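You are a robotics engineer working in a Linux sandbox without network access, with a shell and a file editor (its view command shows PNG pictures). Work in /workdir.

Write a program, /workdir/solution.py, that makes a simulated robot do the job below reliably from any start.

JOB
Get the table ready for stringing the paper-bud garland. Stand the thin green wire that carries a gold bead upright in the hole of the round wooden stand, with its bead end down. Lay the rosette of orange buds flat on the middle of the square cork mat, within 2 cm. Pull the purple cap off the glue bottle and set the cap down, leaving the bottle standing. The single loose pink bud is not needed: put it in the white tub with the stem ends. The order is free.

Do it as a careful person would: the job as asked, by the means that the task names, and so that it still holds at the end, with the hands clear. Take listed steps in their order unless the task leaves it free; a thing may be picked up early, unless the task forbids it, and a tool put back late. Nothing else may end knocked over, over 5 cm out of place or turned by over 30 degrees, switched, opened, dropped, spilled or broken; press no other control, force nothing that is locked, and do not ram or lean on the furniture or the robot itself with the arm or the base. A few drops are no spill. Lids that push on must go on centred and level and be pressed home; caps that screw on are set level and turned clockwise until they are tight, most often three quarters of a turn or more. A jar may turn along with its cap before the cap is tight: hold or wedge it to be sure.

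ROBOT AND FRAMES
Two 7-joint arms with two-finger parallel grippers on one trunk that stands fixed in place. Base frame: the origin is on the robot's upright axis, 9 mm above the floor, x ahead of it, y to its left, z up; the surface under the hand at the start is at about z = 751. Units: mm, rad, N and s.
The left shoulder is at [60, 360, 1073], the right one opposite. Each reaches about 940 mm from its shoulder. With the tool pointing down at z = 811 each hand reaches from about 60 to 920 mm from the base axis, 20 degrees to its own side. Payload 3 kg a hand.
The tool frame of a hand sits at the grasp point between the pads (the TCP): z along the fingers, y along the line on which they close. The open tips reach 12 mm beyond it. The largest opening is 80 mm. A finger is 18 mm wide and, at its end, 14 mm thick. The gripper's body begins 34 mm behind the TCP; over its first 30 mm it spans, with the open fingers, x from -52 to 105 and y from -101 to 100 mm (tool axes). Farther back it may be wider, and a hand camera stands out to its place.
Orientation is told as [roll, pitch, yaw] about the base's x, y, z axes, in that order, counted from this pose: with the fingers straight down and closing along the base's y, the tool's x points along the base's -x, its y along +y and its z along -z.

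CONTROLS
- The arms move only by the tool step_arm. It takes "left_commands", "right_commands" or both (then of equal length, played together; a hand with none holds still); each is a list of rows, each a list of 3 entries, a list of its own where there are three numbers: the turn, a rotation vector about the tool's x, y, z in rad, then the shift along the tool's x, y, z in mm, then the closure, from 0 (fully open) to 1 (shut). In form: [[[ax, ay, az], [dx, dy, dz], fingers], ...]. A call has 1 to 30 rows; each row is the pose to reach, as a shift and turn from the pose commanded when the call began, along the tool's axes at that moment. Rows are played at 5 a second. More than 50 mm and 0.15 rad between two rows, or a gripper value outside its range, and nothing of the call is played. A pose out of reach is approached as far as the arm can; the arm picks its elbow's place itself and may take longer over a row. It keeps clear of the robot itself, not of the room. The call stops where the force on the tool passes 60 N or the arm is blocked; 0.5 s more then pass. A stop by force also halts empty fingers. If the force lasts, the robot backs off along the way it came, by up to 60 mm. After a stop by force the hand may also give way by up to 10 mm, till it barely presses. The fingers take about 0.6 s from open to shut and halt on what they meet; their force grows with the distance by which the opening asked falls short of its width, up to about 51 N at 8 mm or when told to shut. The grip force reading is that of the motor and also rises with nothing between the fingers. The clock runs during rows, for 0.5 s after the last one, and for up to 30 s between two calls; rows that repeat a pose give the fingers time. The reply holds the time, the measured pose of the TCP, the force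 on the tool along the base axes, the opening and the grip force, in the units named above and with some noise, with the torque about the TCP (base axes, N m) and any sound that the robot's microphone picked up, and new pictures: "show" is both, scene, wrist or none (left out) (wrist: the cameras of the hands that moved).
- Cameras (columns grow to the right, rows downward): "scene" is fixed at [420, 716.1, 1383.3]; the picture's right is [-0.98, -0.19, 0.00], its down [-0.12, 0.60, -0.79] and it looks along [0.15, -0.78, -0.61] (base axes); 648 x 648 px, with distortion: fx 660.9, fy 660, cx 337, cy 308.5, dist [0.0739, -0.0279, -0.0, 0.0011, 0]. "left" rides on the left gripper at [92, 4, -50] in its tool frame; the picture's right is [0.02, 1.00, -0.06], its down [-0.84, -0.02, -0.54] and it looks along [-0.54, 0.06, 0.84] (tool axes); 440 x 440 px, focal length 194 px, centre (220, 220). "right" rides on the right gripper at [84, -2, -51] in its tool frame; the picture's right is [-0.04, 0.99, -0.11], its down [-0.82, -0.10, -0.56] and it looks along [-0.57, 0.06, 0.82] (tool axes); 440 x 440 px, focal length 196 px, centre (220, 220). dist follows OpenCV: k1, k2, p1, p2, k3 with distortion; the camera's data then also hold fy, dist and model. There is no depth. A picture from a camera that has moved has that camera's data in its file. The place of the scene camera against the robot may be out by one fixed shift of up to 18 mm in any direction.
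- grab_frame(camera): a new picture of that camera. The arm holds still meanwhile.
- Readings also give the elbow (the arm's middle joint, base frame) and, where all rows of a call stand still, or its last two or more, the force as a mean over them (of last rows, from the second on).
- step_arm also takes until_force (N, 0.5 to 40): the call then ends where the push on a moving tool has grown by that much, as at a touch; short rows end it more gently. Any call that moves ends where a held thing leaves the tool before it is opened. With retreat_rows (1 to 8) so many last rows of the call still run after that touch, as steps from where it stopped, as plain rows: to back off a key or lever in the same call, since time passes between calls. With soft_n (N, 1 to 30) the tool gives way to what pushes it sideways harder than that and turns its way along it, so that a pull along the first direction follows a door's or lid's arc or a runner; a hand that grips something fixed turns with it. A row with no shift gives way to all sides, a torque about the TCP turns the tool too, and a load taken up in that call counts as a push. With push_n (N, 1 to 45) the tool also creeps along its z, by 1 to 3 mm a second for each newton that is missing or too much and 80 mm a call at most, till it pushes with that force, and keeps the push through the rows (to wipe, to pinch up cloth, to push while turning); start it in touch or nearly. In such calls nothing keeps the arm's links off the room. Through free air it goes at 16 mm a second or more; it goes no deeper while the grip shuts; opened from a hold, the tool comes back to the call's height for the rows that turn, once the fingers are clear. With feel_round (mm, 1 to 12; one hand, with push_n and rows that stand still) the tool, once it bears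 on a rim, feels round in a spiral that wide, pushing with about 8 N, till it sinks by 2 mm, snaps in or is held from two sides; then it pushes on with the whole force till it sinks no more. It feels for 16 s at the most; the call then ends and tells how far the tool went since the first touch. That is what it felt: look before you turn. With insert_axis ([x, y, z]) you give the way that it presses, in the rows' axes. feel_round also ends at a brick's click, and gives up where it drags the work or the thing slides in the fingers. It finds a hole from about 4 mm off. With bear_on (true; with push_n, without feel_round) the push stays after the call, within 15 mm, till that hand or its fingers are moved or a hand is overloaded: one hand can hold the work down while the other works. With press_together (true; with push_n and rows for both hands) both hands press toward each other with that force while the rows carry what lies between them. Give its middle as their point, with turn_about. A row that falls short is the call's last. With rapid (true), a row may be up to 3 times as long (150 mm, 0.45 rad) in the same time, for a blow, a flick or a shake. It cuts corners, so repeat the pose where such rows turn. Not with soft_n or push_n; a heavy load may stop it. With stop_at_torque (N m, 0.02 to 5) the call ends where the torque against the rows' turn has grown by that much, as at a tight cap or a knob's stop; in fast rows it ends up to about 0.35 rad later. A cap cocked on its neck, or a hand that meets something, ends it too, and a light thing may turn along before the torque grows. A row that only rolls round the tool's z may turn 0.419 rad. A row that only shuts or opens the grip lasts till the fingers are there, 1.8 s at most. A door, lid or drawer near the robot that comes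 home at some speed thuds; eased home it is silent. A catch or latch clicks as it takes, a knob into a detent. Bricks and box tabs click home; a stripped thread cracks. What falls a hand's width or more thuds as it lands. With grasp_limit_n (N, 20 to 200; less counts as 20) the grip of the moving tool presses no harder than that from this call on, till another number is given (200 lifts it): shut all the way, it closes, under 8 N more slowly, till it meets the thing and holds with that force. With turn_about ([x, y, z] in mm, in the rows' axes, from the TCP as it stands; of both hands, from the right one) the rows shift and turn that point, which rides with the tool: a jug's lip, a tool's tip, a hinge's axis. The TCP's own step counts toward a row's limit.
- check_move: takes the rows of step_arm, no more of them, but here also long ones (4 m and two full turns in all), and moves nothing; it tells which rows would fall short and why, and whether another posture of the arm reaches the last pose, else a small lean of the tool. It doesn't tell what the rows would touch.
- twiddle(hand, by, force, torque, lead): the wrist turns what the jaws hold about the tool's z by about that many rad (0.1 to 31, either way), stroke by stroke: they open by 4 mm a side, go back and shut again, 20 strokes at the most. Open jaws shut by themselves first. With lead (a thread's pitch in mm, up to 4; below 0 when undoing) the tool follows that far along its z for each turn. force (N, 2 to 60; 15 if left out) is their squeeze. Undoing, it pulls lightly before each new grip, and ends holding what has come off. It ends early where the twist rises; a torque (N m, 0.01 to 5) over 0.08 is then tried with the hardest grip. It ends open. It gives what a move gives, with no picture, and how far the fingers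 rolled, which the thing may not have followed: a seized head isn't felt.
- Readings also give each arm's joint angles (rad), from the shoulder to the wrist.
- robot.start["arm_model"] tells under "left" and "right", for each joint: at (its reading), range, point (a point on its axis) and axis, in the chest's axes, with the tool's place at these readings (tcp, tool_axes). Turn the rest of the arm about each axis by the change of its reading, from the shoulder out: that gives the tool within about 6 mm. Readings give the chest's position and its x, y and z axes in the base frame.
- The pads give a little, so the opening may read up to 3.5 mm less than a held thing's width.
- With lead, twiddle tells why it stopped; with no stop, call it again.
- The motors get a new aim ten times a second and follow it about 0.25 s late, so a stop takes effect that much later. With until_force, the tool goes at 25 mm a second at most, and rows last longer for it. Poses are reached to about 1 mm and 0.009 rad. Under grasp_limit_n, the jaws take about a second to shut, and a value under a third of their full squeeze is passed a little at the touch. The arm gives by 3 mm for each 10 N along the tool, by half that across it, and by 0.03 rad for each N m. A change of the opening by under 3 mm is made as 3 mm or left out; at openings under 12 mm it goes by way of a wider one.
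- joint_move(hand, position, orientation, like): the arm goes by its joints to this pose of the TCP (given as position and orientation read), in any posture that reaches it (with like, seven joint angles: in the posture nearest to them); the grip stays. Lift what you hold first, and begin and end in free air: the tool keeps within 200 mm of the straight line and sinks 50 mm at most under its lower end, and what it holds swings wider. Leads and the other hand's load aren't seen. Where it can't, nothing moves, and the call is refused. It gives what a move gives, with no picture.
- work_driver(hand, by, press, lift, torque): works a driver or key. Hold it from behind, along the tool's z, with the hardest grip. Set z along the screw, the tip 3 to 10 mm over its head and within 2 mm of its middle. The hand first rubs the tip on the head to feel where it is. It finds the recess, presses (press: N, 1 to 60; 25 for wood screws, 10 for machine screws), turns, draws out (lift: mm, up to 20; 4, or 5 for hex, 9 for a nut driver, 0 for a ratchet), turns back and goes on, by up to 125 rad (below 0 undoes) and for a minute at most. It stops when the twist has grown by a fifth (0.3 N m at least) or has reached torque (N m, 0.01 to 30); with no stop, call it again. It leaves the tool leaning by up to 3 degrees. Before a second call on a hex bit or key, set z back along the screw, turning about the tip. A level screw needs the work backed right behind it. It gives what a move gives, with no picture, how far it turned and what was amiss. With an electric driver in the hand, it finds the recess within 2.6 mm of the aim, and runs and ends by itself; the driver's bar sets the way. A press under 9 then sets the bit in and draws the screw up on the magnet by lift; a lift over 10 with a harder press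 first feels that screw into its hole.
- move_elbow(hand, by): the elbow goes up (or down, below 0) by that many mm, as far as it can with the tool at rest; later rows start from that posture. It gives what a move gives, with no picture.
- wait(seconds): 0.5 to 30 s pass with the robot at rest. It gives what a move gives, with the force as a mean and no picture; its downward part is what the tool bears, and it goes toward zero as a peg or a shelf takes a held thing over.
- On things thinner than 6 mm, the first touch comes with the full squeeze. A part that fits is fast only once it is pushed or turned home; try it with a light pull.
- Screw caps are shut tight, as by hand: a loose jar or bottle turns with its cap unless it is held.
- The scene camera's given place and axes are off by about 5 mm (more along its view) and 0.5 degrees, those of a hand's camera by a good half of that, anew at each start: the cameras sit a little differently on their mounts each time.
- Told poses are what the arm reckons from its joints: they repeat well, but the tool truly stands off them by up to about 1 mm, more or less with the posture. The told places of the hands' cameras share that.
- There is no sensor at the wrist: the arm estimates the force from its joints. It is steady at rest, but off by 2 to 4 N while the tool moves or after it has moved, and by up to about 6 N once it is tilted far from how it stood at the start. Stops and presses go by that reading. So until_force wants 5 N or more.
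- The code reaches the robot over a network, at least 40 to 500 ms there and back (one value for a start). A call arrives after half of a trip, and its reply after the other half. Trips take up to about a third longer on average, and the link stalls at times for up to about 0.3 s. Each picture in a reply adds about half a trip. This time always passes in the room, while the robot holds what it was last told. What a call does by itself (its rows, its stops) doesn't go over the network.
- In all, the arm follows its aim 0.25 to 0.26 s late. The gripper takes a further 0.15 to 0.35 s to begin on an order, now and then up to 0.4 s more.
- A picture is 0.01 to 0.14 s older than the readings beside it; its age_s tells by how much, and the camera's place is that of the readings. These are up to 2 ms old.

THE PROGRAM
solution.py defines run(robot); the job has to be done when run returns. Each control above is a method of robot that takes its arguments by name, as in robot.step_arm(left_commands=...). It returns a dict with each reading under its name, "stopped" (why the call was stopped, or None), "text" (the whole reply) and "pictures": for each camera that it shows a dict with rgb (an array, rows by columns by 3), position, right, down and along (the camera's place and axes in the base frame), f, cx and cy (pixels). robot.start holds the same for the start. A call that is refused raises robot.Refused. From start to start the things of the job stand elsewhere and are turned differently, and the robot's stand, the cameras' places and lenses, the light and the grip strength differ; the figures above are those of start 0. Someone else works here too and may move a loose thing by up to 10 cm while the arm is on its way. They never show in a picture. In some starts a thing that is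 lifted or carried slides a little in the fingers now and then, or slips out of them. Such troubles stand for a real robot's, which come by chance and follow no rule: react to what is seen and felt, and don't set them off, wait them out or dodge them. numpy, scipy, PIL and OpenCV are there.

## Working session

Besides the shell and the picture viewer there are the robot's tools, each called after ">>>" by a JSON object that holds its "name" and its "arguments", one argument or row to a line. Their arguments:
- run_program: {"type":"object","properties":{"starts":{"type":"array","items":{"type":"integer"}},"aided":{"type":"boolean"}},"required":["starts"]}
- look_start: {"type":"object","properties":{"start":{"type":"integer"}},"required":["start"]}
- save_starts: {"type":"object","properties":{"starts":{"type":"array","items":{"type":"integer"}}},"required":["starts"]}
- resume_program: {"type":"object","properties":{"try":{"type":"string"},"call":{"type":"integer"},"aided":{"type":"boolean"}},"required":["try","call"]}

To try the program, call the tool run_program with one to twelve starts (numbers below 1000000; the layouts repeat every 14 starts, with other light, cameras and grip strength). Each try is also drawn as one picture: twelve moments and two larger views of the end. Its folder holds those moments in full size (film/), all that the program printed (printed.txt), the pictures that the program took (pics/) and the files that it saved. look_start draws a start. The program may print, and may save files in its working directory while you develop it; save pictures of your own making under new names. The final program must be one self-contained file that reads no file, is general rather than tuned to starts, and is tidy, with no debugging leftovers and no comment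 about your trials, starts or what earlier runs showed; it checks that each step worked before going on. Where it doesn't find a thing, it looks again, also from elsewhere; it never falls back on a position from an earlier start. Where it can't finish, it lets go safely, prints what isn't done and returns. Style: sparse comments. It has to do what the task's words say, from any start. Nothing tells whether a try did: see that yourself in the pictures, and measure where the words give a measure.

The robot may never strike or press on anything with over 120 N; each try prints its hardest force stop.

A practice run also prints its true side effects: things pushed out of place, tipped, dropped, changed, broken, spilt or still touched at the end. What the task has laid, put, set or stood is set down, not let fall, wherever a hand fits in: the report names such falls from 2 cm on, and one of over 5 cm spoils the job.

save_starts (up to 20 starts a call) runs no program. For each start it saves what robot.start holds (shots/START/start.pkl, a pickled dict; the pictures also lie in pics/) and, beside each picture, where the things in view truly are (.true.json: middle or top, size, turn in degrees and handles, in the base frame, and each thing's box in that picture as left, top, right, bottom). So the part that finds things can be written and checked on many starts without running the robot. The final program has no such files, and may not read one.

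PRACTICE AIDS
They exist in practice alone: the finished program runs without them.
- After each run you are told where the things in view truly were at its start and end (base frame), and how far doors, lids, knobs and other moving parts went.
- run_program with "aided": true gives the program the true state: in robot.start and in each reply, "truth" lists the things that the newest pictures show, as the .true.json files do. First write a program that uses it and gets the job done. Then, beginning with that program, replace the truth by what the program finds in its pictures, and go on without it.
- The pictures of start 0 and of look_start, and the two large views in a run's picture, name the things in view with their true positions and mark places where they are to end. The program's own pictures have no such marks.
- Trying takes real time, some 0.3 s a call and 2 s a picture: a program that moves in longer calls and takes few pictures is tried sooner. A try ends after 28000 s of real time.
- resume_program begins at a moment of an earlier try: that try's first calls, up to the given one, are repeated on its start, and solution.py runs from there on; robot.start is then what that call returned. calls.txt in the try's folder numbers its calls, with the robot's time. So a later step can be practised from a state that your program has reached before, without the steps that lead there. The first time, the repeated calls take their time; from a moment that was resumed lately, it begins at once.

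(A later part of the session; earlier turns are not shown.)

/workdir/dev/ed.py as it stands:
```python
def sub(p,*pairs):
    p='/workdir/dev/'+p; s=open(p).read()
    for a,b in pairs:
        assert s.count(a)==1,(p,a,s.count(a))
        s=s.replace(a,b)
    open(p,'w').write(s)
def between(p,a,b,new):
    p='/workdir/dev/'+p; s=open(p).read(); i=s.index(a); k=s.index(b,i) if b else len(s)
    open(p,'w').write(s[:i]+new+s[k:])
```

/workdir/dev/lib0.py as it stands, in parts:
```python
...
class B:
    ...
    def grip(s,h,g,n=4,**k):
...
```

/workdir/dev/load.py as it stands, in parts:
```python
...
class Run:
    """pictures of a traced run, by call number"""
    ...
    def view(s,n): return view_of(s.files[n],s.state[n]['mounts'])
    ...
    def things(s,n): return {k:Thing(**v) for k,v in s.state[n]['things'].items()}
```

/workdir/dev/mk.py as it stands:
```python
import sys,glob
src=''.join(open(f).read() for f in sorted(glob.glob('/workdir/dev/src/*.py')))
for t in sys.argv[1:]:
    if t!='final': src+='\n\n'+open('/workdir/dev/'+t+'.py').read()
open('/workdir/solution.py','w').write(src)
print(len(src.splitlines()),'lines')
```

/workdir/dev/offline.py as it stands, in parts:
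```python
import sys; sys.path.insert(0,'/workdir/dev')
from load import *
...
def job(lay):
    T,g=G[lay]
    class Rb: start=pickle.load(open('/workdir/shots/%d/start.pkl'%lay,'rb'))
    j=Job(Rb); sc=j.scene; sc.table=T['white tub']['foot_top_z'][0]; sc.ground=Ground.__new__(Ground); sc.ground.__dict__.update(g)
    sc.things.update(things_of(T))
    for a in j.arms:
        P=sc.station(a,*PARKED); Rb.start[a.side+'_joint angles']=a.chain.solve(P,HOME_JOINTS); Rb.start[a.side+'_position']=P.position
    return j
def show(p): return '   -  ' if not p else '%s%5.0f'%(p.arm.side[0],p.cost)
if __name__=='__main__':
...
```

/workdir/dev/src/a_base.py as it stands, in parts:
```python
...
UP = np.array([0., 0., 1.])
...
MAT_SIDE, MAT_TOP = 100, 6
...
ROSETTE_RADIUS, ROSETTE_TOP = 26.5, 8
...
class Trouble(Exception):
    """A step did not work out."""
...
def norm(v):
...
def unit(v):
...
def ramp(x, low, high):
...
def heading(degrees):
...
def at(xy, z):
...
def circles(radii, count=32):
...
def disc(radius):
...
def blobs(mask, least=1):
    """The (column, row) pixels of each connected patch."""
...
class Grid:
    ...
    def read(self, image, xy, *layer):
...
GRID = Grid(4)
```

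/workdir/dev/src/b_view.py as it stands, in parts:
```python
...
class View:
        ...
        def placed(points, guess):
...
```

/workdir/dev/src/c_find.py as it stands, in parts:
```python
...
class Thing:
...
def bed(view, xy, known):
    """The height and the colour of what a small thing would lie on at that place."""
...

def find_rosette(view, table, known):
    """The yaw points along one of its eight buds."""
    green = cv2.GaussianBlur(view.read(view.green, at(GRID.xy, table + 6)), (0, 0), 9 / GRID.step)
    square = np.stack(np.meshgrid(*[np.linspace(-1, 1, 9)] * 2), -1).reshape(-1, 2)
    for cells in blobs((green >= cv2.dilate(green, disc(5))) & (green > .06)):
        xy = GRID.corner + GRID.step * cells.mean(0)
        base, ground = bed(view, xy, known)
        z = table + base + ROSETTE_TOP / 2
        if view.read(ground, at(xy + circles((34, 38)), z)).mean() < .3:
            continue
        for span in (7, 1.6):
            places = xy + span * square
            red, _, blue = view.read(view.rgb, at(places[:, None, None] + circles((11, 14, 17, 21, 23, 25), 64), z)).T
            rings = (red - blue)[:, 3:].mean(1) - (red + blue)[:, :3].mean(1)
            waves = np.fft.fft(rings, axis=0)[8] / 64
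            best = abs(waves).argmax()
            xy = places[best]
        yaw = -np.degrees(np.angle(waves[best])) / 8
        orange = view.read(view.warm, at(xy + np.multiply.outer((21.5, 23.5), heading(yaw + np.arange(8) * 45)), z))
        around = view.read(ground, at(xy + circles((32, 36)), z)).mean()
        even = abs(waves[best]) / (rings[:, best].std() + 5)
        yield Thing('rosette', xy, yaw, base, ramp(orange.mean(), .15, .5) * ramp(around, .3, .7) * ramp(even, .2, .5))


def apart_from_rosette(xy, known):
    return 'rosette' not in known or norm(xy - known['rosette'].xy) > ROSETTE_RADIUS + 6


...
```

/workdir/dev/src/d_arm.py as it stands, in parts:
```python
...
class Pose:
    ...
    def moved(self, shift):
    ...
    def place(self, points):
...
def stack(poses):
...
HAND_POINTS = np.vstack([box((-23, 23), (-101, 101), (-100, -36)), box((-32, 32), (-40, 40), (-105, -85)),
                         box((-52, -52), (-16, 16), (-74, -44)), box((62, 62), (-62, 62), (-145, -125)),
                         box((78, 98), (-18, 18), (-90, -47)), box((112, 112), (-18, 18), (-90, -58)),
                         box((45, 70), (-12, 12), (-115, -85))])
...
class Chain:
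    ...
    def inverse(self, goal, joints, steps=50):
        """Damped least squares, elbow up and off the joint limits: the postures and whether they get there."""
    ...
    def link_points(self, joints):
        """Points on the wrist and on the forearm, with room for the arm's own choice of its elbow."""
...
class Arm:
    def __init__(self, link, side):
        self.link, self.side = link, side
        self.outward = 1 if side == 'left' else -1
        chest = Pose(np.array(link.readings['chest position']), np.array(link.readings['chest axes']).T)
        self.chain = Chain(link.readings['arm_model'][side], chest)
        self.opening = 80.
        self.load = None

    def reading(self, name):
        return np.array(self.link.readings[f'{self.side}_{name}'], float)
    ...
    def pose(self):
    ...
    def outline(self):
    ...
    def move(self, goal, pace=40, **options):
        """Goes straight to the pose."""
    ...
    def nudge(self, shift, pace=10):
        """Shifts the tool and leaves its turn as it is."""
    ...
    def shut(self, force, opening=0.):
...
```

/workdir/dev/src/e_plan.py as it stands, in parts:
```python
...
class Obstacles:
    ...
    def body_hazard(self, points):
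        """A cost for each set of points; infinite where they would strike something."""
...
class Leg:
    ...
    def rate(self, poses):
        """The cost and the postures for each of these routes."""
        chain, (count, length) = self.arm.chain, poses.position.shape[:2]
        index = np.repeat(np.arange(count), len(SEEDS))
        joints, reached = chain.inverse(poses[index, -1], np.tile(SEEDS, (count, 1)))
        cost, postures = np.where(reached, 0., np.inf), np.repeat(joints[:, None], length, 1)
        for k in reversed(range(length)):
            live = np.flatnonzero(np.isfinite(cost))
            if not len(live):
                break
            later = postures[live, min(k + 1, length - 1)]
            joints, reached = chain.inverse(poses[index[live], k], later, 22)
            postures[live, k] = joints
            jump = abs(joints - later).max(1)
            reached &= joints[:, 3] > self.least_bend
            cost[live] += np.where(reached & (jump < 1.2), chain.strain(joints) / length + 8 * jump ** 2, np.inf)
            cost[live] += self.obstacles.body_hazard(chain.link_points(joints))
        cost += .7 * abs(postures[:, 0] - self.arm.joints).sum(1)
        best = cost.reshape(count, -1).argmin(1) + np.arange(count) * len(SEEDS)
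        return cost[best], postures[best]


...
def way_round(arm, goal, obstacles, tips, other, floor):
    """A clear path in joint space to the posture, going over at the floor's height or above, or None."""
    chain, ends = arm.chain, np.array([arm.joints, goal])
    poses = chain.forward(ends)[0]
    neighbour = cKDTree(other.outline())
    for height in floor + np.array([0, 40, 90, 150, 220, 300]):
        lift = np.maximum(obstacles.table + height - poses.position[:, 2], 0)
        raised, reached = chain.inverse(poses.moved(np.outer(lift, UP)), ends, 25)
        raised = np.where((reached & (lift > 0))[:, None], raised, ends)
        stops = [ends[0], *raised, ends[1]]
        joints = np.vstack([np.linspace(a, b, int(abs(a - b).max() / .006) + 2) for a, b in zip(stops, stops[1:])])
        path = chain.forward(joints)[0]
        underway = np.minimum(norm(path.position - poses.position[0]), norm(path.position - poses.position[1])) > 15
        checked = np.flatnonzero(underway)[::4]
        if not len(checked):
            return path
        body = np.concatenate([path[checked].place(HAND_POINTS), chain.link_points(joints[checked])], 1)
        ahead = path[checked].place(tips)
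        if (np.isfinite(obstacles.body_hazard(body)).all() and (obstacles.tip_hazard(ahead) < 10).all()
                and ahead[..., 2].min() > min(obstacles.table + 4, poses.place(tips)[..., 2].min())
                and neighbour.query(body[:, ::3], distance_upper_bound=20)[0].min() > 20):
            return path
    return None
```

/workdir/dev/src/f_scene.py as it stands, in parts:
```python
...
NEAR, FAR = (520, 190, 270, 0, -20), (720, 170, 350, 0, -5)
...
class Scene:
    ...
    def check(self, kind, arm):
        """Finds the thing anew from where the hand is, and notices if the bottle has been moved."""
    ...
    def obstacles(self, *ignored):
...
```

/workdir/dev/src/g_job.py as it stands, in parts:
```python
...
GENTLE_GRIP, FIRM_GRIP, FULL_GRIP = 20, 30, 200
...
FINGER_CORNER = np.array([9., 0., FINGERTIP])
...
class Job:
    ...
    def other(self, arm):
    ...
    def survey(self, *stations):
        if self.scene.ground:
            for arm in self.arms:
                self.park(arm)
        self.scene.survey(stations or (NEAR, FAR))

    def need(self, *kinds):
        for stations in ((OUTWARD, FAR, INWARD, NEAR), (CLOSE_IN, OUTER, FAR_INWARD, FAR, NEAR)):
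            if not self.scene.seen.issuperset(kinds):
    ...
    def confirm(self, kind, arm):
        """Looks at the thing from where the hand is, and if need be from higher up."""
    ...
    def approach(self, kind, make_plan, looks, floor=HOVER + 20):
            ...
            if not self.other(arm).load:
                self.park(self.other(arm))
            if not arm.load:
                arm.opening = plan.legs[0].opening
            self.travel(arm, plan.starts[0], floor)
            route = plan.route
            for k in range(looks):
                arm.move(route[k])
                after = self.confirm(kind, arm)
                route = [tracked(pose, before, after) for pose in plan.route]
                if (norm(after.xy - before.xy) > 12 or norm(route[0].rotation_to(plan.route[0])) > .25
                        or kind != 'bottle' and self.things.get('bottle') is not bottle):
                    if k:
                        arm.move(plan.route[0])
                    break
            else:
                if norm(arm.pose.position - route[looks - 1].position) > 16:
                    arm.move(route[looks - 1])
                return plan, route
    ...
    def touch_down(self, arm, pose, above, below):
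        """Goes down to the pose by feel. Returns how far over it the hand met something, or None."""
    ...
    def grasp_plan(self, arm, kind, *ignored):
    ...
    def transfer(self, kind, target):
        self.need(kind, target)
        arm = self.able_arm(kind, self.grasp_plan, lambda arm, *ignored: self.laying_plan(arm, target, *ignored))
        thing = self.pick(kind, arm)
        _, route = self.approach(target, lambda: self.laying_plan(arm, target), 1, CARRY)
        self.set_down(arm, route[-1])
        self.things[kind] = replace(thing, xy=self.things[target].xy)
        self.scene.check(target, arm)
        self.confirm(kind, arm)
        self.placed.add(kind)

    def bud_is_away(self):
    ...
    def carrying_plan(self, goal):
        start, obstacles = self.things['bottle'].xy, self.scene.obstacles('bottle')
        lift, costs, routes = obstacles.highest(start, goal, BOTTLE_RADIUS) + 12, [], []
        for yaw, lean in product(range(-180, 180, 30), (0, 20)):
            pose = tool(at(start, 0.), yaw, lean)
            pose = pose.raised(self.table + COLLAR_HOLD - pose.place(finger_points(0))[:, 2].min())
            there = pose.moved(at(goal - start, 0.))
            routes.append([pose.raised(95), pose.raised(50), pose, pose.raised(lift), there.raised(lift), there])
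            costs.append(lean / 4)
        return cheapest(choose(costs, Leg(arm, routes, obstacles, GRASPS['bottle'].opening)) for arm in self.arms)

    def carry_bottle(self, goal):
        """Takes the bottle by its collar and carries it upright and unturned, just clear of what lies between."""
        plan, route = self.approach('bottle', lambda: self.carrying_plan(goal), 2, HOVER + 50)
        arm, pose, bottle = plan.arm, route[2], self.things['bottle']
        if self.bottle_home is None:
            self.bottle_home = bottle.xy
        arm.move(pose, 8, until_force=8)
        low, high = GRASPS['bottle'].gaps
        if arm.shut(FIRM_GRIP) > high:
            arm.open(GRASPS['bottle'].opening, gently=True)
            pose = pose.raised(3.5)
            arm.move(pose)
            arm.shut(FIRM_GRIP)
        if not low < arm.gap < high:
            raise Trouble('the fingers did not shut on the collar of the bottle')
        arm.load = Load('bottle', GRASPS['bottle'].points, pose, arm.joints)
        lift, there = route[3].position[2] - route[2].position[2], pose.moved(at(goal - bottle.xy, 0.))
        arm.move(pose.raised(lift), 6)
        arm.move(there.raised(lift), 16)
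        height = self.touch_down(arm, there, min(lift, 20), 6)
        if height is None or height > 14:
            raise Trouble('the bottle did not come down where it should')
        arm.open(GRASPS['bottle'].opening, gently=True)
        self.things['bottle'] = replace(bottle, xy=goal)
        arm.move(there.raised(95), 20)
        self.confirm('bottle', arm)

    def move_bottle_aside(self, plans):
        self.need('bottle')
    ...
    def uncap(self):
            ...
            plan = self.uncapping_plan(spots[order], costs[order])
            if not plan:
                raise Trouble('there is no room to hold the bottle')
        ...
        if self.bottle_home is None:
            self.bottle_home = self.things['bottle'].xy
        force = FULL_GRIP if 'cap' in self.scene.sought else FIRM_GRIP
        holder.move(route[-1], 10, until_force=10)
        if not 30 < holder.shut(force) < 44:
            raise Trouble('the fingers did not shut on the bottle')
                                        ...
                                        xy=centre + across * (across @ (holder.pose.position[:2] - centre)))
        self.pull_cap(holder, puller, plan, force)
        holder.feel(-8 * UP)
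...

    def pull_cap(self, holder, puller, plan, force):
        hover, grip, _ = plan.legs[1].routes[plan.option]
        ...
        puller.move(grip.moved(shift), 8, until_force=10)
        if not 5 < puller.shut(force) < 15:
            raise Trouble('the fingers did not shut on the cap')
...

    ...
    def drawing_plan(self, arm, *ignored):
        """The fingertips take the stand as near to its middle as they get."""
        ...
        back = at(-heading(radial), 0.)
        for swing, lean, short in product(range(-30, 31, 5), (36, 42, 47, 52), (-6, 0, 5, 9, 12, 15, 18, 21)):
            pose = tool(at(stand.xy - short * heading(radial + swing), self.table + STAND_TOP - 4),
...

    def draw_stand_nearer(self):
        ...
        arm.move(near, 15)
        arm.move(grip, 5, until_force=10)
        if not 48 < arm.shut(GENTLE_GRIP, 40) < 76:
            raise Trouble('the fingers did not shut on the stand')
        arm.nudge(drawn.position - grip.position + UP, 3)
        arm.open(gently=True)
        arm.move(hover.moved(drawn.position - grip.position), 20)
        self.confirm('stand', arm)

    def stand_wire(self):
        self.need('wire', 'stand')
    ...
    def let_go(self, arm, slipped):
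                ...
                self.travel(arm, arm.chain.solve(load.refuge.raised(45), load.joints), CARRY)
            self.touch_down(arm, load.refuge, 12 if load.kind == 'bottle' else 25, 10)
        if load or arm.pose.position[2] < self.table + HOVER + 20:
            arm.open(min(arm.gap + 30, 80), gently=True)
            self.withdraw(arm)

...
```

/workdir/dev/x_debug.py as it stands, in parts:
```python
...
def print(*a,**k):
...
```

```bash
cd /workdir && cat > /tmp/e.py <<'E'
import sys; sys.path.insert(0,'/workdir/dev')
from ed import *
between('src/c_find.py','def find_rosette','def apart_from_rosette','''def rosette_on_cloth(view, xy, z):
    """Goes by the ring of orange heads round the dark stems: place, yaw, score."""
    square = np.stack(np.meshgrid(*[np.linspace(-1, 1, 9)] * 2), -1).reshape(-1, 2)
    for span in (7, 1.6):
        places = xy + span * square
        red, _, blue = view.read(view.rgb, at(places[:, None, None] + circles((11, 14, 17, 21, 23, 25), 64), z)).T
        rings = (red - blue)[:, 3:].mean(1) - (red + blue)[:, :3].mean(1)
        waves = np.fft.fft(rings, axis=0)[8] / 64
        best = abs(waves).argmax()
        xy = places[best]
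    yaw = -np.degrees(np.angle(waves[best])) / 8
    orange = view.read(view.warm, at(xy + np.multiply.outer((21.5, 23.5), heading(yaw + np.arange(8) * 45)), z))
    even = abs(waves[best]) / (rings[:, best].std() + 5)
    return xy, yaw, ramp(orange.mean(), .15, .5) * ramp(even, .2, .5)


def rosette_on_cork(view, xy, z):
    """Goes by the green star, as the heads hardly show on cork: place, yaw, score."""
    greenness = (view.rgb[..., 1] - view.rgb[..., 0]) / (view.rgb[..., :2].sum(2) + 10)
    radii = np.sqrt(np.linspace(2, 21 ** 2, 16))
    for _ in range(4):
        patch = xy + circles(radii, 64)
        star = view.read(greenness, at(patch, z)) - np.median(view.read(greenness, at(xy + circles((28, 31)), z)))
        xy = np.average(patch.reshape(-1, 2), 0, star.clip(1e-6).ravel())
    yaw = -np.degrees(np.angle(np.fft.fft(star[radii > 9].mean(0))[8])) / 8
    cork = view.read(view.warm, at(xy + circles((24, 27)), z)).mean()
    return xy, yaw, ramp(star[radii < 15].mean(), .03, .09) * ramp(cork, .6, .9)


def find_rosette(view, table, known):
    """The yaw points along one of its eight buds."""
    green = cv2.GaussianBlur(view.read(view.green, at(GRID.xy, table + 6)), (0, 0), 9 / GRID.step)
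    for cells in blobs((green >= cv2.dilate(green, disc(5))) & (green > .05)):
        middle = GRID.corner + GRID.step * cells.mean(0)
        base, ground = bed(view, middle, known)
        z = table + base + ROSETTE_TOP / 2
        if view.read(ground, at(middle + circles((34, 38)), z)).mean() < .3:
            continue
        for reader in (rosette_on_cloth, rosette_on_cork)[:1 + (base == MAT_TOP)]:
            xy, yaw, score = reader(view, middle, z)
            around = view.read(ground, at(xy + circles((32, 36)), z)).mean()
            yield Thing('rosette', xy, yaw, base, score * ramp(around, .3, .7))


''')
sub('src/d_arm.py',("        self.load = None\n\n    def reading","        self.load = self.parked_neighbour = None\n\n    def reading"))
sub('src/e_plan.py',
("""            cost[live] += self.obstacles.body_hazard(chain.link_points(joints))
""","""            links = chain.link_points(joints)
            cost[live] += self.obstacles.body_hazard(links)
            if not k:
                body = np.concatenate([links[:, ::5], poses[index[live], k].raised(40).place(HAND_POINTS[::3])], 1)
                room = self.arm.parked_neighbour.query(body, distance_upper_bound=120)[0].min(1)
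                cost[live] += np.where(room > 35, 20 * ramp(room, 120, 35), np.inf)
"""),
("""    neighbour = cKDTree(other.outline())
    for height in floor + np.array([0, 40, 90, 150, 220, 300]):
""","""    neighbour, raised = cKDTree(other.outline()), ends
    for height in floor + np.array([0, 30, 60, 90, 120, 160, 220, 300]):
"""),
("""        raised, reached = chain.inverse(poses.moved(np.outer(lift, UP)), ends, 25)
        raised = np.where((reached & (lift > 0))[:, None], raised, ends)
""","""        higher, reached = chain.inverse(poses.moved(np.outer(lift, UP)), raised, 25)
        raised = np.where((reached & (lift > 0))[:, None], higher, raised)
"""))
sub('src/g_job.py',
("""        self.scene.survey(stations or (NEAR, FAR))
""","""        self.scene.survey(stations or (NEAR, FAR))
        for arm in self.arms:
            arm.parked_neighbour = cKDTree(self.other(arm).outline())
"""),
("""        self.scene.check(target, arm)
        self.confirm(kind, arm)
        self.placed.add(kind)
""","""        self.confirm(kind, arm)
        self.placed.add(kind)
"""),
("""            there = pose.moved(at(goal - start, 0.))
            routes.append([pose.raised(95), pose.raised(50), pose, pose.raised(lift), there.raised(lift), there])
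""","""            way = [pose.moved(at(share * (goal - start), lift)) for share in np.linspace(0, 1, 4)]
            routes.append([pose.raised(95), pose.raised(50), pose, *way, way[-1].raised(-lift)])
"""),
("""        self.confirm('bottle', arm)

""","""        if norm(self.confirm('bottle', arm).xy - goal) < 4:
            self.things['bottle'].xy = goal

"""),
("""        force = FULL_GRIP if 'cap' in self.scene.sought else FIRM_GRIP
""",""),
("holder.shut(force)","holder.shut(FULL_GRIP)"),("self.pull_cap(holder, puller, plan, force)","self.pull_cap(holder, puller, plan)"),
("puller, plan, force):","puller, plan):"),("puller.shut(force)","puller.shut(FULL_GRIP)"),
("product(range(-30, 31, 5), (36, 42, 47, 52), (-6, 0, 5, 9, 12, 15, 18, 21))","product(range(-20, 21, 5), (35, 39.5, 44, 48, 52), range(-3, 22, 3))"),
("""        arm.move(grip, 5, until_force=10)
        if not 48 < arm.shut(GENTLE_GRIP, 40) < 76:
            raise Trouble('the fingers did not shut on the stand')
        arm.nudge(drawn.position - grip.position + UP, 3)
""","""        arm.move(grip, 5, until_force=10)
        ahead = unit(at(grip.axes[:, 2], 0.))
        short = (at(self.things['stand'].xy, 0.) - arm.pose.place(FINGER_CORNER[None])[0]) @ ahead + 2
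        if short > 0:
            arm.nudge(min(short, 9) * ahead, 3)
        if not 54 < arm.shut(GENTLE_GRIP, 50) < 76:
            raise Trouble('the fingers did not shut on the stand')
        arm.nudge(drawn.position - grip.position + UP, 3)
"""),
("""            self.touch_down(arm, load.refuge, 12 if load.kind == 'bottle' else 25, 10)
""","""            self.touch_down(arm, load.refuge, 12 if load.kind == 'bottle' else 25, 10)
            if load.kind == 'cap':
                self.placed.add('cap')
"""))
sub('offline.py',("    return j\n","""    Rb.start['left_orientation']=Rb.start['right_orientation']=[0,0,0]
    for a in j.arms: a.parked_neighbour=cKDTree(j.other(a).outline())
    return j
"""))
E
python /tmp/e.py; cat > /tmp/a.py <<'E'
import sys; sys.path.insert(0,'/workdir/dev')
from offline import *
for tag in ('028_start0','028_start2','028_start9','028_start13'):
    R=Run(tag); ns=[n for n in R.files if 'rosette' in R.state[n]['things'] and 'mat' in R.state[n]['things'] and norm(R.state[n]['things']['rosette']['xy']-R.state[n]['things']['mat']['xy'])<20]
    for n in ns[:7]:
        v=R.view(n); th=R.things(n); t=R.state[n]['table']; m=th['mat']
        print(tag,n,[(s.xy.round(1).tolist(),round(float(s.yaw)),round(float(s.score),2)) for s in find_rosette(v,t,th) if norm(s.xy-m.xy)<60])
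opts=list(product(range(-20, 21, 5), (35, 39.5, 44, 48, 52), range(-3, 22, 3)))
for lay in (0,2,4,10):
  for dz in (-12,0,8):
    j=job(lay); j.scene.table+=dz
    ps=[j.drawing_plan(a,'stand','bottle') for a in j.arms]
    print(lay,dz,[(show(p),opts[p.option]) for p in ps if p])
j=job(0); j.things['bottle'].xy=np.array([479.,-218]); j.things['rosette'].xy=j.things['mat'].xy; j.things['stand'].xy=np.array([892.,-73]); j.placed.add('wire'); del j.things['wire']
print(show(j.carrying_plan(np.array([809.,-97]))))
j.things['cap']=Thing('cap',np.array([459.,-321]),85);j.things['bottle'].xy=np.array([599.,-160]); print([show(j.grasp_plan(a,'cap')) for a in j.arms])
E
python /tmp/a.py; python dev/offline.py
```

```text
028_start0 67 [([669.8, -26.2], 0, 0.31), ([671.1, -26.0], 2, 1.0)]
028_start0 68 [([669.8, -26.2], -1, 0.32), ([671.1, -26.1], 2, 1.0)]
028_start0 70 [([668.5, -26.2], 0, 0.24), ([671.4, -25.7], 2, 1.0)]
028_start0 73 [([675.8, -39.4], 12, 0.0), ([675.9, -28.8], -10, 0.0)]
028_start0 74 [([671.9, -31.9], -9, 0.27), ([673.4, -20.7], -5, 0.1)]
028_start0 76 [([664.0, -24.5], 3, 0.0), ([670.2, -27.0], 2, 1.0)]
028_start0 77 [([669.8, -28.0], -1, 0.44), ([671.8, -26.5], 2, 1.0)]
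028_start2 73 [([670.8, -59.6], -21, 0.47), ([672.3, -60.0], -21, 1.0)]
028_start2 74 [([670.8, -59.6], -22, 0.49), ([672.5, -60.0], -21, 1.0)]
028_start2 77 [([671.5, -61.0], -21, 0.18), ([672.6, -61.1], -21, 1.0)]
028_start2 78 [([671.7, -61.4], -22, 0.23), ([672.8, -60.3], -21, 1.0)]
028_start2 80 [([670.6, -60.5], -22, 0.42), ([671.9, -61.0], -21, 1.0)]
028_start2 81 [([670.6, -60.0], -21, 0.38), ([672.5, -59.9], -21, 1.0)]
028_start2 85 [([672.4, -61.2], -21, 0.69), ([672.3, -59.9], -22, 1.0)]
028_start9 75 [([628.2, -95.2], 10, 0.9), ([628.4, -94.7], 10, 1.0)]
028_start9 76 [([627.2, -96.0], 9, 0.65), ([628.4, -94.8], 10, 1.0)]
028_start9 80 [([627.6, -95.0], 8, 0.4), ([628.7, -95.5], 10, 1.0)]
028_start9 81 [([628.5, -96.4], 10, 0.37), ([629.3, -95.0], 10, 1.0)]
028_start9 83 [([628.0, -93.3], 10, 0.49), ([628.9, -94.0], 10, 1.0)]
028_start9 84 [([626.2, -94.6], 8, 0.51), ([628.7, -94.4], 10, 1.0)]
028_start9 89 [([627.5, -92.8], -20, 0.19), ([630.1, -94.4], 16, 0.0)]
028_start13 68 [([504.0, -80.1], 16, 0.58), ([504.8, -81.3], 17, 1.0)]
028_start13 69 [([504.0, -80.1], 16, 0.59), ([504.7, -81.3], 17, 1.0)]
028_start13 73 [([504.8, -80.0], 17, 0.49), ([504.2, -79.9], 19, 1.0)]
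028_start13 74 [([502.6, -82.7], 20, 0.0), ([505.0, -80.6], 15, 1.0)]
028_start13 76 [([506.2, -79.6], 17, 0.79), ([506.1, -80.2], 17, 1.0)]
028_start13 77 [([503.8, -81.8], 19, 0.07), ([513.1, -81.2], 16, 0.0)]
028_start13 81 []
0 -12 [('r   37', (0, 39.5, 9))]
0 0 [('r   30', (-5, 39.5, 6))]
0 8 [('r   24', (0, 39.5, 3))]
2 -12 [('r   21', (0, 48, 3))]
2 0 [('r   15', (0, 48, 0))]
2 8 [('r    9', (0, 48, -3))]
4 -12 [('l   43', (0, 44, 12))]
4 0 [('l   36', (0, 44, 9))]
4 8 [('l   30', (0, 44, 6)), ('r   60', (0, 48, 21))]
10 -12 [('l   13', (-5, 44, -3))]
10 0 [('l   10', (0, 39.5, -3))]
10 8 [('l    9', (0, 39.5, -3))]
r   21
['   -  ', 'r   10']
 0 bud l    3    -   ros l   14 r   13 mat l    8 r    8 wire l   16 r   16 nb l   16 r   16 thr    -      -   nb    -      -   cap    -  
 1 bud l   18    -   ros l   13 r   12 mat l    8 r    8 wire l   19 r   18 nb l   19 r   18 thr l   12 r   13 nb l   12 r   13 cap    -  
 2 bud l   11    -   ros l    8 r    7 mat l    8 r    7 wire l   14 r   14 nb l   14 r   14 thr    -      -   nb    -      -   cap    -  
 3 bud l   13    -   ros l   20 r   20 mat l    9 r    9 wire l   17 r   16 nb l   17 r   16 thr l   12 r   16 nb l   12 r   12 cap l   22
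 4 bud l    6    -   ros l   10 r    9 mat l    7 r    7 wire l   16 r   15 nb l   16 r   15 thr    -      -   nb    -      -   cap l   22
 5 bud l    5    -   ros l   11 r   11 mat l    6 r    7 wire l   15 r   17 nb l   15 r   17 thr l   15 r   15 nb l   12 r   13 cap l   24
 6 bud l    8 r   29 ros l   15 r   14 mat l    7 r    7 wire l   17 r   16 nb l   17 r   16 thr l   12 r    8 nb l   12 r    8 cap    -  
 7 bud l   12 r   18 ros l   19 r   18 mat l    9 r   10 wire l   25 r   26 nb l   25 r   26 thr l   11 r   11 nb l   11 r   11 cap l   23
 8 bud l   22 r   32 ros l   17 r   16 mat l    9 r    8 wire l   23 r   23 nb l   23 r   23 thr l   16    -   nb l   16    -   cap l   28
 9 bud l    5    -   ros l   12 r   11 mat l    9 r    8 wire    -      -   nb l   19 r   20 thr l   14 r   12 nb l   13 r   11 cap r   25
10 bud l    6 r   21 ros l   30 r   31 mat l    7 r    7 wire l   14 r   13 nb l   14 r   13 thr    -      -   nb    -      -   cap l   17
11 bud l    7    -   ros l   14 r   14 mat l    8 r    9 wire l   19 r   18 nb l   19 r   18 thr l   13    -   nb l   13    -   cap r   24
12 bud l   21    -   ros l   11 r   11 mat l    5 r    6 wire l   12 r   13 nb l   12 r   13 thr l    9    -   nb l    9    -   cap    -  
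13 bud l    9 r   28 ros l   33 r   44 mat l   12 r   10 wire l   28 r   31 nb l   28 r   31 thr l   18 r   11 nb l   18 r   11 cap    -  
```

```bash
cd /workdir && python dev/mk.py x_debug
```

```text
1635 lines
```

>>> {"name": "run_program", "arguments": {
  "starts": [0,1,3,18,5,6,7,8],
  "aided": true
}}

```text
start 0: the program ran to its end; ended at 661 s after 384 calls; force stops 0; side effects: glue/cap tipped; picture: runs/030_start0/film.png
truly, at the start (base frame, mm): garland wire middle [477.0, 67.0, 755.0], turned -72.0 degrees; wire stand middle [920.0, -63.0, 765.0], turned 115.0 degrees; bud rosette middle [568.0, -71.0, 755.0], turned -78.0 degrees; cork mat top [670.0, -25.0, 757.0], turned -91.0 degrees; glue bottle middle [809.0, -97.0, 813.0], turned 62.0 degrees; dyed paper bud middle [493.0, 314.0, 754.0], turned -68.0 degrees; white tub middle [713.0, 153.0, 767.0], turned -98.0 degrees; awl middle [618.0, -356.0, 758.0], turned -92.0 degrees; glue cap middle [809.0, -97.0, 867.0], turned 62.0 degrees; bud rosette middle [827.0, -266.0, 759.0], turned -75.0 degrees; desk fan vanes middle [970.0, -326.0, 942.0], turned to 0.0 degrees (shut 0.0, open 180.0); bud rosette middle [829.0, -200.0, 759.0], turned -92.0 degrees; cork mat middle [670.0, -25.0, 754.0], turned -88.0 degrees; steel tray middle [857.0, -234.0, 758.0], turned -92.0 degrees; bud rosette middle [889.0, -203.0, 759.0], turned -58.0 degrees; medium-stemmed paper bud middle [769.0, 307.0, 759.0], turned 57.0 degrees
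truly, at the end (base frame, mm): garland wire middle [920.0, -28.0, 773.0], turned 143.0 degrees; wire stand middle [882.0, -83.0, 765.0], turned 115.0 degrees; bud rosette middle [671.0, -25.0, 761.0], turned -119.0 degrees; cork mat top [670.0, -25.0, 757.0], turned -91.0 degrees; glue bottle middle [808.0, -101.0, 813.0], turned 63.0 degrees; dyed paper bud middle [718.0, 144.0, 756.0], turned -68.0 degrees; white tub middle [713.0, 153.0, 767.0], turned -98.0 degrees; glue cap middle [520.0, -299.0, 756.0], turned 177.0 degrees; awl middle [618.0, -356.0, 758.0], turned -92.0 degrees; steel dish middle [686.0, 518.0, 764.0], turned -92.0 degrees
truly, parts that move: desk fan vanes turns from 0 (shut) to 180 (open) degrees: 0 at the start, 0 to 0 on the way, 0 at the end; desk fan speed dial turns from 0 (shut) to 120 (open) degrees: 0 at the start, 0 to 0 on the way, 0 at the end; thread drawer slides from 0 (shut) to 300 (open) mm: 0 at the start, 0 to 0 on the way, 0 at the end
[111] Could not take the cap off the bottle: the right hand stopped in row 15 (right hand): the held thing left the tool.
[242] Could not stand the wire in its hole: the wire does not stand.
[283] Could not stand the wire in its hole: the wire is not to be seen.
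[319] Could not stand the wire in its hole: the wire is not to be seen.
[355] Could not stand the wire in its hole: the wire is not to be seen.
[384] Not done: stand the wire in its hole.

start 1: the program ran to its end; ended at 328 s after 178 calls; force stops 0; side effects: none; picture: runs/030_start1/film.png
truly, at the start (base frame, mm): garland wire middle [426.0, 105.0, 768.0], turned -102.0 degrees; wire stand middle [857.0, 15.0, 778.0], turned -86.0 degrees; bud rosette middle [391.0, -43.0, 768.0], turned 36.0 degrees; cork mat top [612.0, 15.0, 770.0], turned -79.0 degrees; glue bottle middle [749.0, -305.0, 826.0], turned 161.0 degrees; dyed paper bud middle [428.0, 307.0, 767.0], turned -49.0 degrees; white tub middle [639.0, 212.0, 780.0], turned -80.0 degrees; awl middle [588.0, -311.0, 772.0], turned -89.0 degrees; cork mat middle [612.0, 15.0, 767.0], turned -76.0 degrees; glue cap middle [749.0, -305.0, 880.0], turned 161.0 degrees; white card disc middle [716.0, 148.0, 764.0], turned -89.0 degrees; white card disc middle [720.0, 138.0, 765.0], turned -89.0 degrees; white card disc middle [715.0, 103.0, 765.0], turned -48.0 degrees; printed card disc middle [757.0, 173.0, 764.0], turned -64.0 degrees; short-stemmed paper bud middle [742.0, 307.0, 772.0], turned -107.0 degrees; white card disc middle [773.0, 125.0, 765.0], turned -72.0 degrees
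truly, at the end (base frame, mm): garland wire middle [857.0, 16.0, 839.0], turned 61.0 degrees; wire stand middle [857.0, 16.0, 778.0], turned -86.0 degrees; bud rosette middle [613.0, 16.0, 774.0], turned -17.0 degrees; cork mat top [613.0, 15.0, 770.0], turned -79.0 degrees; glue bottle middle [747.0, -304.0, 826.0], turned 161.0 degrees; dyed paper bud middle [640.0, 203.0, 768.0], turned -80.0 degrees; white tub middle [640.0, 212.0, 780.0], turned -80.0 degrees; glue cap middle [459.0, -280.0, 776.0], turned -55.0 degrees; awl middle [587.0, -311.0, 771.0], turned -88.0 degrees; steel dish middle [604.0, 566.0, 779.0], turned -89.0 degrees; medium-stemmed paper bud middle [709.0, 433.0, 772.0], turned -39.0 degrees
truly, parts that move: desk fan vanes turns from 0 (shut) to 180 (open) degrees: 0 at the start, 0 to 0 on the way, 0 at the end; thread drawer slides from 0 (shut) to 300 (open) mm: 0 at the start, 0 to 0 on the way, 0 at the end; desk fan speed dial turns from 0 (shut) to 120 (open) degrees: 0 at the start, 0 to 0 on the way, 0 at the end
[178] The table is ready.

start 3: the program ran to its end; ended at 222 s after 139 calls; force stops 0; side effects: none; picture: runs/030_start3/film.png
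truly, at the start (base frame, mm): garland wire middle [456.0, 92.0, 769.0], turned -104.0 degrees; wire stand middle [825.0, -27.0, 779.0], turned 11.0 degrees; bud rosette middle [592.0, -114.0, 769.0], turned 45.0 degrees; cork mat top [670.0, 22.0, 771.0], turned -95.0 degrees; glue bottle middle [672.0, -166.0, 827.0], turned -162.0 degrees; dyed paper bud middle [496.0, 396.0, 767.0], turned 109.0 degrees; white tub middle [699.0, 212.0, 781.0], turned -82.0 degrees; glue cap middle [672.0, -166.0, 880.0], turned -162.0 degrees; awl middle [660.0, -308.0, 772.0], turned -85.0 degrees; cork mat middle [670.0, 22.0, 768.0], turned -92.0 degrees; bud rosette middle [857.0, -191.0, 773.0], turned -68.0 degrees; white card disc middle [723.0, 109.0, 765.0], turned -83.0 degrees; bud rosette middle [850.0, -126.0, 773.0], turned -85.0 degrees; white card disc middle [756.0, 159.0, 765.0], turned -85.0 degrees; white card disc middle [752.0, 97.0, 765.0], turned -76.0 degrees; white card disc middle [762.0, 123.0, 765.0], turned -92.0 degrees
truly, at the end (base frame, mm): garland wire middle [853.0, -61.0, 788.0], turned 46.0 degrees; wire stand middle [810.0, -19.0, 779.0], turned 15.0 degrees; bud rosette middle [670.0, 22.0, 775.0], turned 57.0 degrees; cork mat top [670.0, 22.0, 771.0], turned -95.0 degrees; glue bottle middle [672.0, -167.0, 827.0], turned -162.0 degrees; dyed paper bud middle [687.0, 204.0, 768.0], turned -142.0 degrees; white tub middle [697.0, 212.0, 781.0], turned -82.0 degrees; glue cap middle [558.0, -301.0, 777.0], turned 118.0 degrees; steel dish middle [615.0, 568.0, 777.0], turned -85.0 degrees; awl middle [660.0, -308.0, 772.0], turned -85.0 degrees; medium-stemmed paper bud middle [730.0, 443.0, 772.0], turned -35.0 degrees
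truly, parts that move: desk fan vanes turns from 0 (shut) to 180 (open) degrees: 0 at the start, 0 to 0 on the way, 0 at the end
[139] The table is ready.

start 18: the program ran to its end; ended at 282 s after 168 calls; force stops 0; side effects: none; picture: runs/030_start18/film.png
truly, at the start (base frame, mm): garland wire middle [486.0, 52.0, 770.0], turned -86.0 degrees; wire stand middle [915.0, 20.0, 780.0], turned -117.0 degrees; bud rosette middle [449.0, -54.0, 770.0], turned 6.0 degrees; cork mat top [690.0, -24.0, 772.0], turned -98.0 degrees; glue bottle middle [643.0, -230.0, 828.0], turned 83.0 degrees; dyed paper bud middle [601.0, 242.0, 769.0], turned -126.0 degrees; white tub middle [713.0, 152.0, 782.0], turned -90.0 degrees; glue cap middle [643.0, -230.0, 882.0], turned 83.0 degrees; awl middle [661.0, -370.0, 774.0], turned -88.0 degrees; bud rosette middle [864.0, -265.0, 774.0], turned -71.0 degrees; bud rosette middle [860.0, -199.0, 774.0], turned -88.0 degrees; cork mat middle [690.0, -24.0, 769.0], turned -95.0 degrees; medium-stemmed paper bud middle [762.0, 302.0, 774.0], turned 62.0 degrees; steel tray middle [891.0, -231.0, 773.0], turned -88.0 degrees; long-stemmed paper bud middle [782.0, 287.0, 774.0], turned -12.0 degrees; medium-stemmed paper bud middle [786.0, 294.0, 774.0], turned -32.0 degrees
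truly, at the end (base frame, mm): garland wire middle [861.0, -17.0, 841.0], turned 47.0 degrees; wire stand middle [861.0, -17.0, 780.0], turned -118.0 degrees; bud rosette middle [690.0, -23.0, 776.0], turned 11.0 degrees; cork mat top [690.0, -24.0, 772.0], turned -98.0 degrees; glue bottle middle [643.0, -230.0, 828.0], turned 83.0 degrees; dyed paper bud middle [707.0, 141.0, 770.0], turned -119.0 degrees; white tub middle [713.0, 152.0, 782.0], turned -90.0 degrees; awl middle [661.0, -370.0, 774.0], turned -88.0 degrees; steel dish middle [663.0, 506.0, 780.0], turned -88.0 degrees
truly, parts that move: desk fan vanes turns from 0 (shut) to 180 (open) degrees: 0 at the start, 0 to 0 on the way, 0 at the end; desk fan speed dial turns from 0 (shut) to 120 (open) degrees: 0 at the start, 0 to 0 on the way, 0 at the end
[168] The table is ready.

start 5: the program ran to its end; ended at 513 s after 267 calls; force stops 0; side effects: none; picture: runs/030_start5/film.png
truly, at the start (base frame, mm): garland wire middle [403.0, 131.0, 772.0], turned -84.0 degrees; wire stand middle [585.0, -78.0, 782.0], turned -19.0 degrees; bud rosette middle [356.0, 35.0, 772.0], turned 160.0 degrees; cork mat top [617.0, 85.0, 774.0], turned -73.0 degrees; glue bottle middle [493.0, -19.0, 830.0], turned -78.0 degrees; dyed paper bud middle [522.0, 290.0, 770.0], turned -30.0 degrees; white tub middle [649.0, 270.0, 784.0], turned -87.0 degrees; glue cap middle [493.0, -19.0, 884.0], turned -78.0 degrees; awl middle [550.0, -246.0, 775.0], turned -88.0 degrees; desk fan vanes middle [948.0, -179.0, 959.0], turned to 0.0 degrees (shut 0.0, open 180.0); bud rosette middle [798.0, -141.0, 776.0], turned -67.0 degrees; bud rosette middle [791.0, -75.0, 776.0],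 turned -84.0 degrees; steel tray middle [824.0, -105.0, 775.0], turned -84.0 degrees; bud rosette middle [850.0, -70.0, 776.0], turned -50.0 degrees; cork mat middle [617.0, 85.0, 771.0], turned -70.0 degrees; desk fan speed dial middle [940.0, -174.0, 815.0], turned to 0.0 degrees (shut 0.0, open 120.0)
truly, at the end (base frame, mm): garland wire middle [403.0, 130.0, 772.0], turned -85.0 degrees; wire stand middle [591.0, -85.0, 782.0], turned -19.0 degrees; bud rosette middle [616.0, 85.0, 778.0], turned -147.0 degrees; cork mat top [617.0, 85.0, 774.0], turned -73.0 degrees; glue bottle middle [494.0, -19.0, 830.0], turned -78.0 degrees; dyed paper bud middle [657.0, 276.0, 772.0], turned 34.0 degrees; white tub middle [650.0, 269.0, 784.0], turned -87.0 degrees; steel dish middle [558.0, 610.0, 781.0], turned -24.0 degrees; glue cap middle [461.0, -181.0, 780.0], turned -85.0 degrees; awl middle [550.0, -246.0, 775.0], turned -88.0 degrees; medium-stemmed paper bud middle [665.0, 511.0, 776.0], turned -15.0 degrees; medium-stemmed paper bud middle [681.0, 489.0, 776.0], turned -44.0 degrees; long-stemmed paper bud middle [680.0, 571.0, 777.0], turned 176.0 degrees
truly, parts that move: desk fan vanes turns from 0 (shut) to 180 (open) degrees: 0 at the start, 0 to 0 on the way, 0 at the end; desk fan speed dial turns from 0 (shut) to 120 (open) degrees: 0 at the start, 0 to 0 on the way, 0 at the end; thread drawer slides from 0 (shut) to 300 (open) mm: 36.1 at the start, 36.1 to 36.1 on the way, 36.1 at the end
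[175] Could not stand the wire in its hole: the wire does not find the hole.
[201] Could not stand the wire in its hole: there is no clear way for the left hand.
[226] Could not stand the wire in its hole: there is no clear way for the left hand.
[251] Could not stand the wire in its hole: there is no clear way for the left hand.
[267] Not done: stand the wire in its hole.

start 6: the program ran to its end; ended at 368 s after 178 calls; force stops 0; side effects: none; picture: runs/030_start6/film.png
truly, at the start (base frame, mm): garland wire middle [397.0, 49.0, 759.0], turned -74.0 degrees; wire stand middle [686.0, -168.0, 769.0], turned -90.0 degrees; bud rosette middle [448.0, -36.0, 759.0], turned -100.0 degrees; cork mat top [620.0, -48.0, 761.0], turned -107.0 degrees; glue bottle middle [704.0, -327.0, 817.0], turned -87.0 degrees; dyed paper bud middle [526.0, 229.0, 757.0], turned -129.0 degrees; white tub middle [651.0, 140.0, 771.0], turned -83.0 degrees; glue cap middle [704.0, -327.0, 870.0], turned -87.0 degrees; awl middle [644.0, -368.0, 762.0], turned -92.0 degrees; white card disc middle [702.0, 46.0, 755.0], turned -123.0 degrees; cork mat middle [620.0, -48.0, 758.0], turned -104.0 degrees; printed card disc middle [730.0, 103.0, 755.0], turned -76.0 degrees; white card disc middle [709.0, 32.0, 755.0], turned -116.0 degrees; white card disc middle [708.0, 21.0, 756.0], turned -116.0 degrees; printed card disc middle [710.0, 17.0, 757.0], turned -116.0 degrees; white card disc middle [712.0, 20.0, 756.0], turned -116.0 degrees
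truly, at the end (base frame, mm): garland wire middle [687.0, -168.0, 829.0], turned -7.0 degrees; wire stand middle [686.0, -168.0, 769.0], turned -90.0 degrees; bud rosette middle [619.0, -48.0, 765.0], turned -120.0 degrees; cork mat top [620.0, -48.0, 761.0], turned -107.0 degrees; glue bottle middle [703.0, -329.0, 817.0], turned -86.0 degrees; dyed paper bud middle [639.0, 132.0, 758.0], turned -142.0 degrees; white tub middle [651.0, 140.0, 771.0], turned -83.0 degrees; glue cap middle [461.0, -300.0, 767.0], turned -1.0 degrees; steel dish middle [589.0, 504.0, 769.0], turned -88.0 degrees; awl middle [643.0, -368.0, 762.0], turned -91.0 degrees; medium-stemmed paper bud middle [696.0, 373.0, 762.0], turned -39.0 degrees; medium-stemmed paper bud middle [702.0, 346.0, 762.0], turned -68.0 degrees; long-stemmed paper bud middle [704.0, 400.0, 763.0], turned -160.0 degrees; long-stemmed paper bud middle [704.0, 394.0, 763.0], turned -173.0 degrees; medium-stemmed paper bud middle [711.0, 363.0, 762.0], turned -56.0 degrees; medium-stemmed paper bud middle [687.0, 300.0, 762.0], turned 61.0 degrees
truly, parts that move: desk fan vanes turns from 0 (shut) to 180 (open) degrees: 0 at the start, 0 to 0 on the way, 0 at the end; desk fan speed dial turns from 0 (shut) to 120 (open) degrees: 0 at the start, 0 to 0 on the way, 0 at the end
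[178] The table is ready.

start 7: the program ran to its end; ended at 368 s after 223 calls; force stops 0; side effects: glue/cap tipped; picture: runs/030_start7/film.png
truly, at the start (base frame, mm): garland wire middle [348.0, -32.0, 770.0], turned -99.0 degrees; wire stand middle [793.0, -48.0, 780.0], turned 8.0 degrees; bud rosette middle [403.0, -100.0, 770.0], turned -151.0 degrees; cork mat top [561.0, -119.0, 772.0], turned -74.0 degrees; glue bottle middle [470.0, -207.0, 828.0], turned 87.0 degrees; dyed paper bud middle [451.0, 142.0, 768.0], turned -69.0 degrees; white tub middle [574.0, 59.0, 782.0], turned -66.0 degrees; glue cap middle [470.0, -207.0, 881.0], turned 87.0 degrees; awl middle [472.0, -431.0, 773.0], turned -35.0 degrees; printed card disc middle [653.0, 84.0, 766.0], turned -81.0 degrees; white card disc middle [624.0, -2.0, 766.0], turned -73.0 degrees; white card disc middle [650.0, 17.0, 766.0], turned -108.0 degrees; white card disc middle [660.0, 12.0, 767.0], turned -71.0 degrees; printed card disc middle [664.0, 10.0, 767.0], turned -71.0 degrees; white card disc middle [627.0, -40.0, 766.0], turned -58.0 degrees; printed card disc middle [655.0, -21.0, 766.0], turned -140.0 degrees
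truly, at the end (base frame, mm): garland wire middle [793.0, -49.0, 840.0], turned 26.0 degrees; wire stand middle [792.0, -49.0, 780.0], turned 8.0 degrees; bud rosette middle [561.0, -119.0, 776.0], turned -28.0 degrees; cork mat top [561.0, -119.0, 772.0], turned -74.0 degrees; glue bottle middle [470.0, -207.0, 828.0], turned 87.0 degrees; dyed paper bud middle [580.0, 48.0, 770.0], turned -66.0 degrees; white tub middle [575.0, 59.0, 782.0], turned -66.0 degrees; awl middle [472.0, -431.0, 773.0], turned -35.0 degrees; steel dish middle [496.0, 417.0, 779.0], turned -58.0 degrees; printed card strip middle [515.0, 578.0, 766.0], turned -82.0 degrees; punch button middle [642.0, 512.0, 810.0], slid to -0.0 (shut 0.0, open 8.0); medium-stemmed paper bud middle [626.0, 353.0, 774.0], turned -109.0 degrees; long-stemmed paper bud middle [614.0, 324.0, 775.0], turned -159.0 degrees; medium-stemmed paper bud middle [629.0, 348.0, 773.0], turned -125.0 degrees; long-stemmed paper bud middle [620.0, 308.0, 773.0], turned -59.0 degrees; medium-stemmed paper bud middle [642.0, 352.0, 778.0], turned 30.0 degrees
truly, parts that move: desk fan vanes turns from 0 (shut) to 180 (open) degrees: 0 at the start, 0 to 0 on the way, 0 at the end; punch button slides from 0 (shut) to 8 (open) mm: -0 at the start, -0 to -0 on the way, -0 at the end; desk fan speed dial turns from 0 (shut) to 120 (open) degrees: 0 at the start, 0 to 0 on the way, 0 at the end; thread drawer slides from 0 (shut) to 300 (open) mm: 28 at the start, 28 to 28 on the way, 28 at the end
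[91] Could not take the cap off the bottle: the right hand stopped in row 14 (right hand): the held thing left the tool.
[118] Could not take the cap off the bottle: the fingers did not get down beside the cap.
[140] Could not take the cap off the bottle: the fingers did not get down beside the cap.
[162] Could not take the cap off the bottle: the fingers did not get down beside the cap.
[223] Not done: take the cap off the bottle.

start 8: the program ran to its end; ended at 272 s after 145 calls; force stops 0; side effects: none; picture: runs/030_start8/film.png
truly, at the start (base frame, mm): garland wire middle [353.0, 48.0, 770.0], turned -102.0 degrees; wire stand middle [892.0, 59.0, 780.0], turned -121.0 degrees; bud rosette middle [381.0, 126.0, 770.0], turned -54.0 degrees; cork mat top [573.0, -63.0, 772.0], turned -111.0 degrees; glue bottle middle [562.0, -259.0, 828.0], turned 0.0 degrees; dyed paper bud middle [409.0, 233.0, 768.0], turned -37.0 degrees; white tub middle [627.0, 129.0, 782.0], turned -92.0 degrees; glue cap middle [562.0, -259.0, 881.0], turned 0.0 degrees; awl middle [496.0, -387.0, 773.0], turned -93.0 degrees; cork mat middle [573.0, -63.0, 769.0], turned -108.0 degrees; short-stemmed paper bud middle [649.0, 281.0, 774.0], turned -148.0 degrees; bud rosette middle [711.0, -236.0, 774.0], turned -93.0 degrees; medium-stemmed paper bud middle [651.0, 350.0, 773.0], turned 20.0 degrees; short-stemmed paper bud middle [680.0, 253.0, 775.0], turned -47.0 degrees; bud rosette middle [708.0, -301.0, 774.0], turned -76.0 degrees; short-stemmed paper bud middle [690.0, 266.0, 774.0], turned -125.0 degrees
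truly, at the end (base frame, mm): garland wire middle [893.0, 59.0, 840.0], turned 46.0 degrees; wire stand middle [892.0, 59.0, 780.0], turned -122.0 degrees; bud rosette middle [576.0, -64.0, 776.0], turned -126.0 degrees; cork mat top [573.0, -63.0, 772.0], turned -111.0 degrees; glue bottle middle [562.0, -260.0, 828.0], turned 0.0 degrees; dyed paper bud middle [640.0, 127.0, 769.0], turned -2.0 degrees; white tub middle [627.0, 129.0, 782.0], turned -92.0 degrees; awl middle [496.0, -387.0, 773.0], turned -93.0 degrees; steel dish middle [583.0, 485.0, 779.0], turned -93.0 degrees; glue cap middle [639.0, -400.0, 778.0], turned 86.0 degrees; medium-stemmed paper bud middle [651.0, 350.0, 773.0], turned 20.0 degrees; long-stemmed paper bud middle [656.0, 325.0, 773.0], turned -54.0 degrees; medium-stemmed paper bud middle [663.0, 328.0, 773.0], turned -74.0 degrees; short-stemmed paper bud middle [649.0, 281.0, 774.0], turned -148.0 degrees; printed card strip middle [617.0, 634.0, 766.0], turned -89.0 degrees; medium-stemmed paper bud middle [704.0, 351.0, 773.0], turned 33.0 degrees
truly, parts that move: desk fan vanes turns from 0 (shut) to 180 (open) degrees: 0 at the start, 0 to 2.6 on the way, 2.6 at the end; punch button slides from 0 (shut) to 8 (open) mm: -0 at the start, -0 to -0 on the way, -0 at the end; desk fan speed dial turns from 0 (shut) to 120 (open) degrees: 0 at the start, 0 to 0 on the way, 0 at the end
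[145] The table is ready.
```

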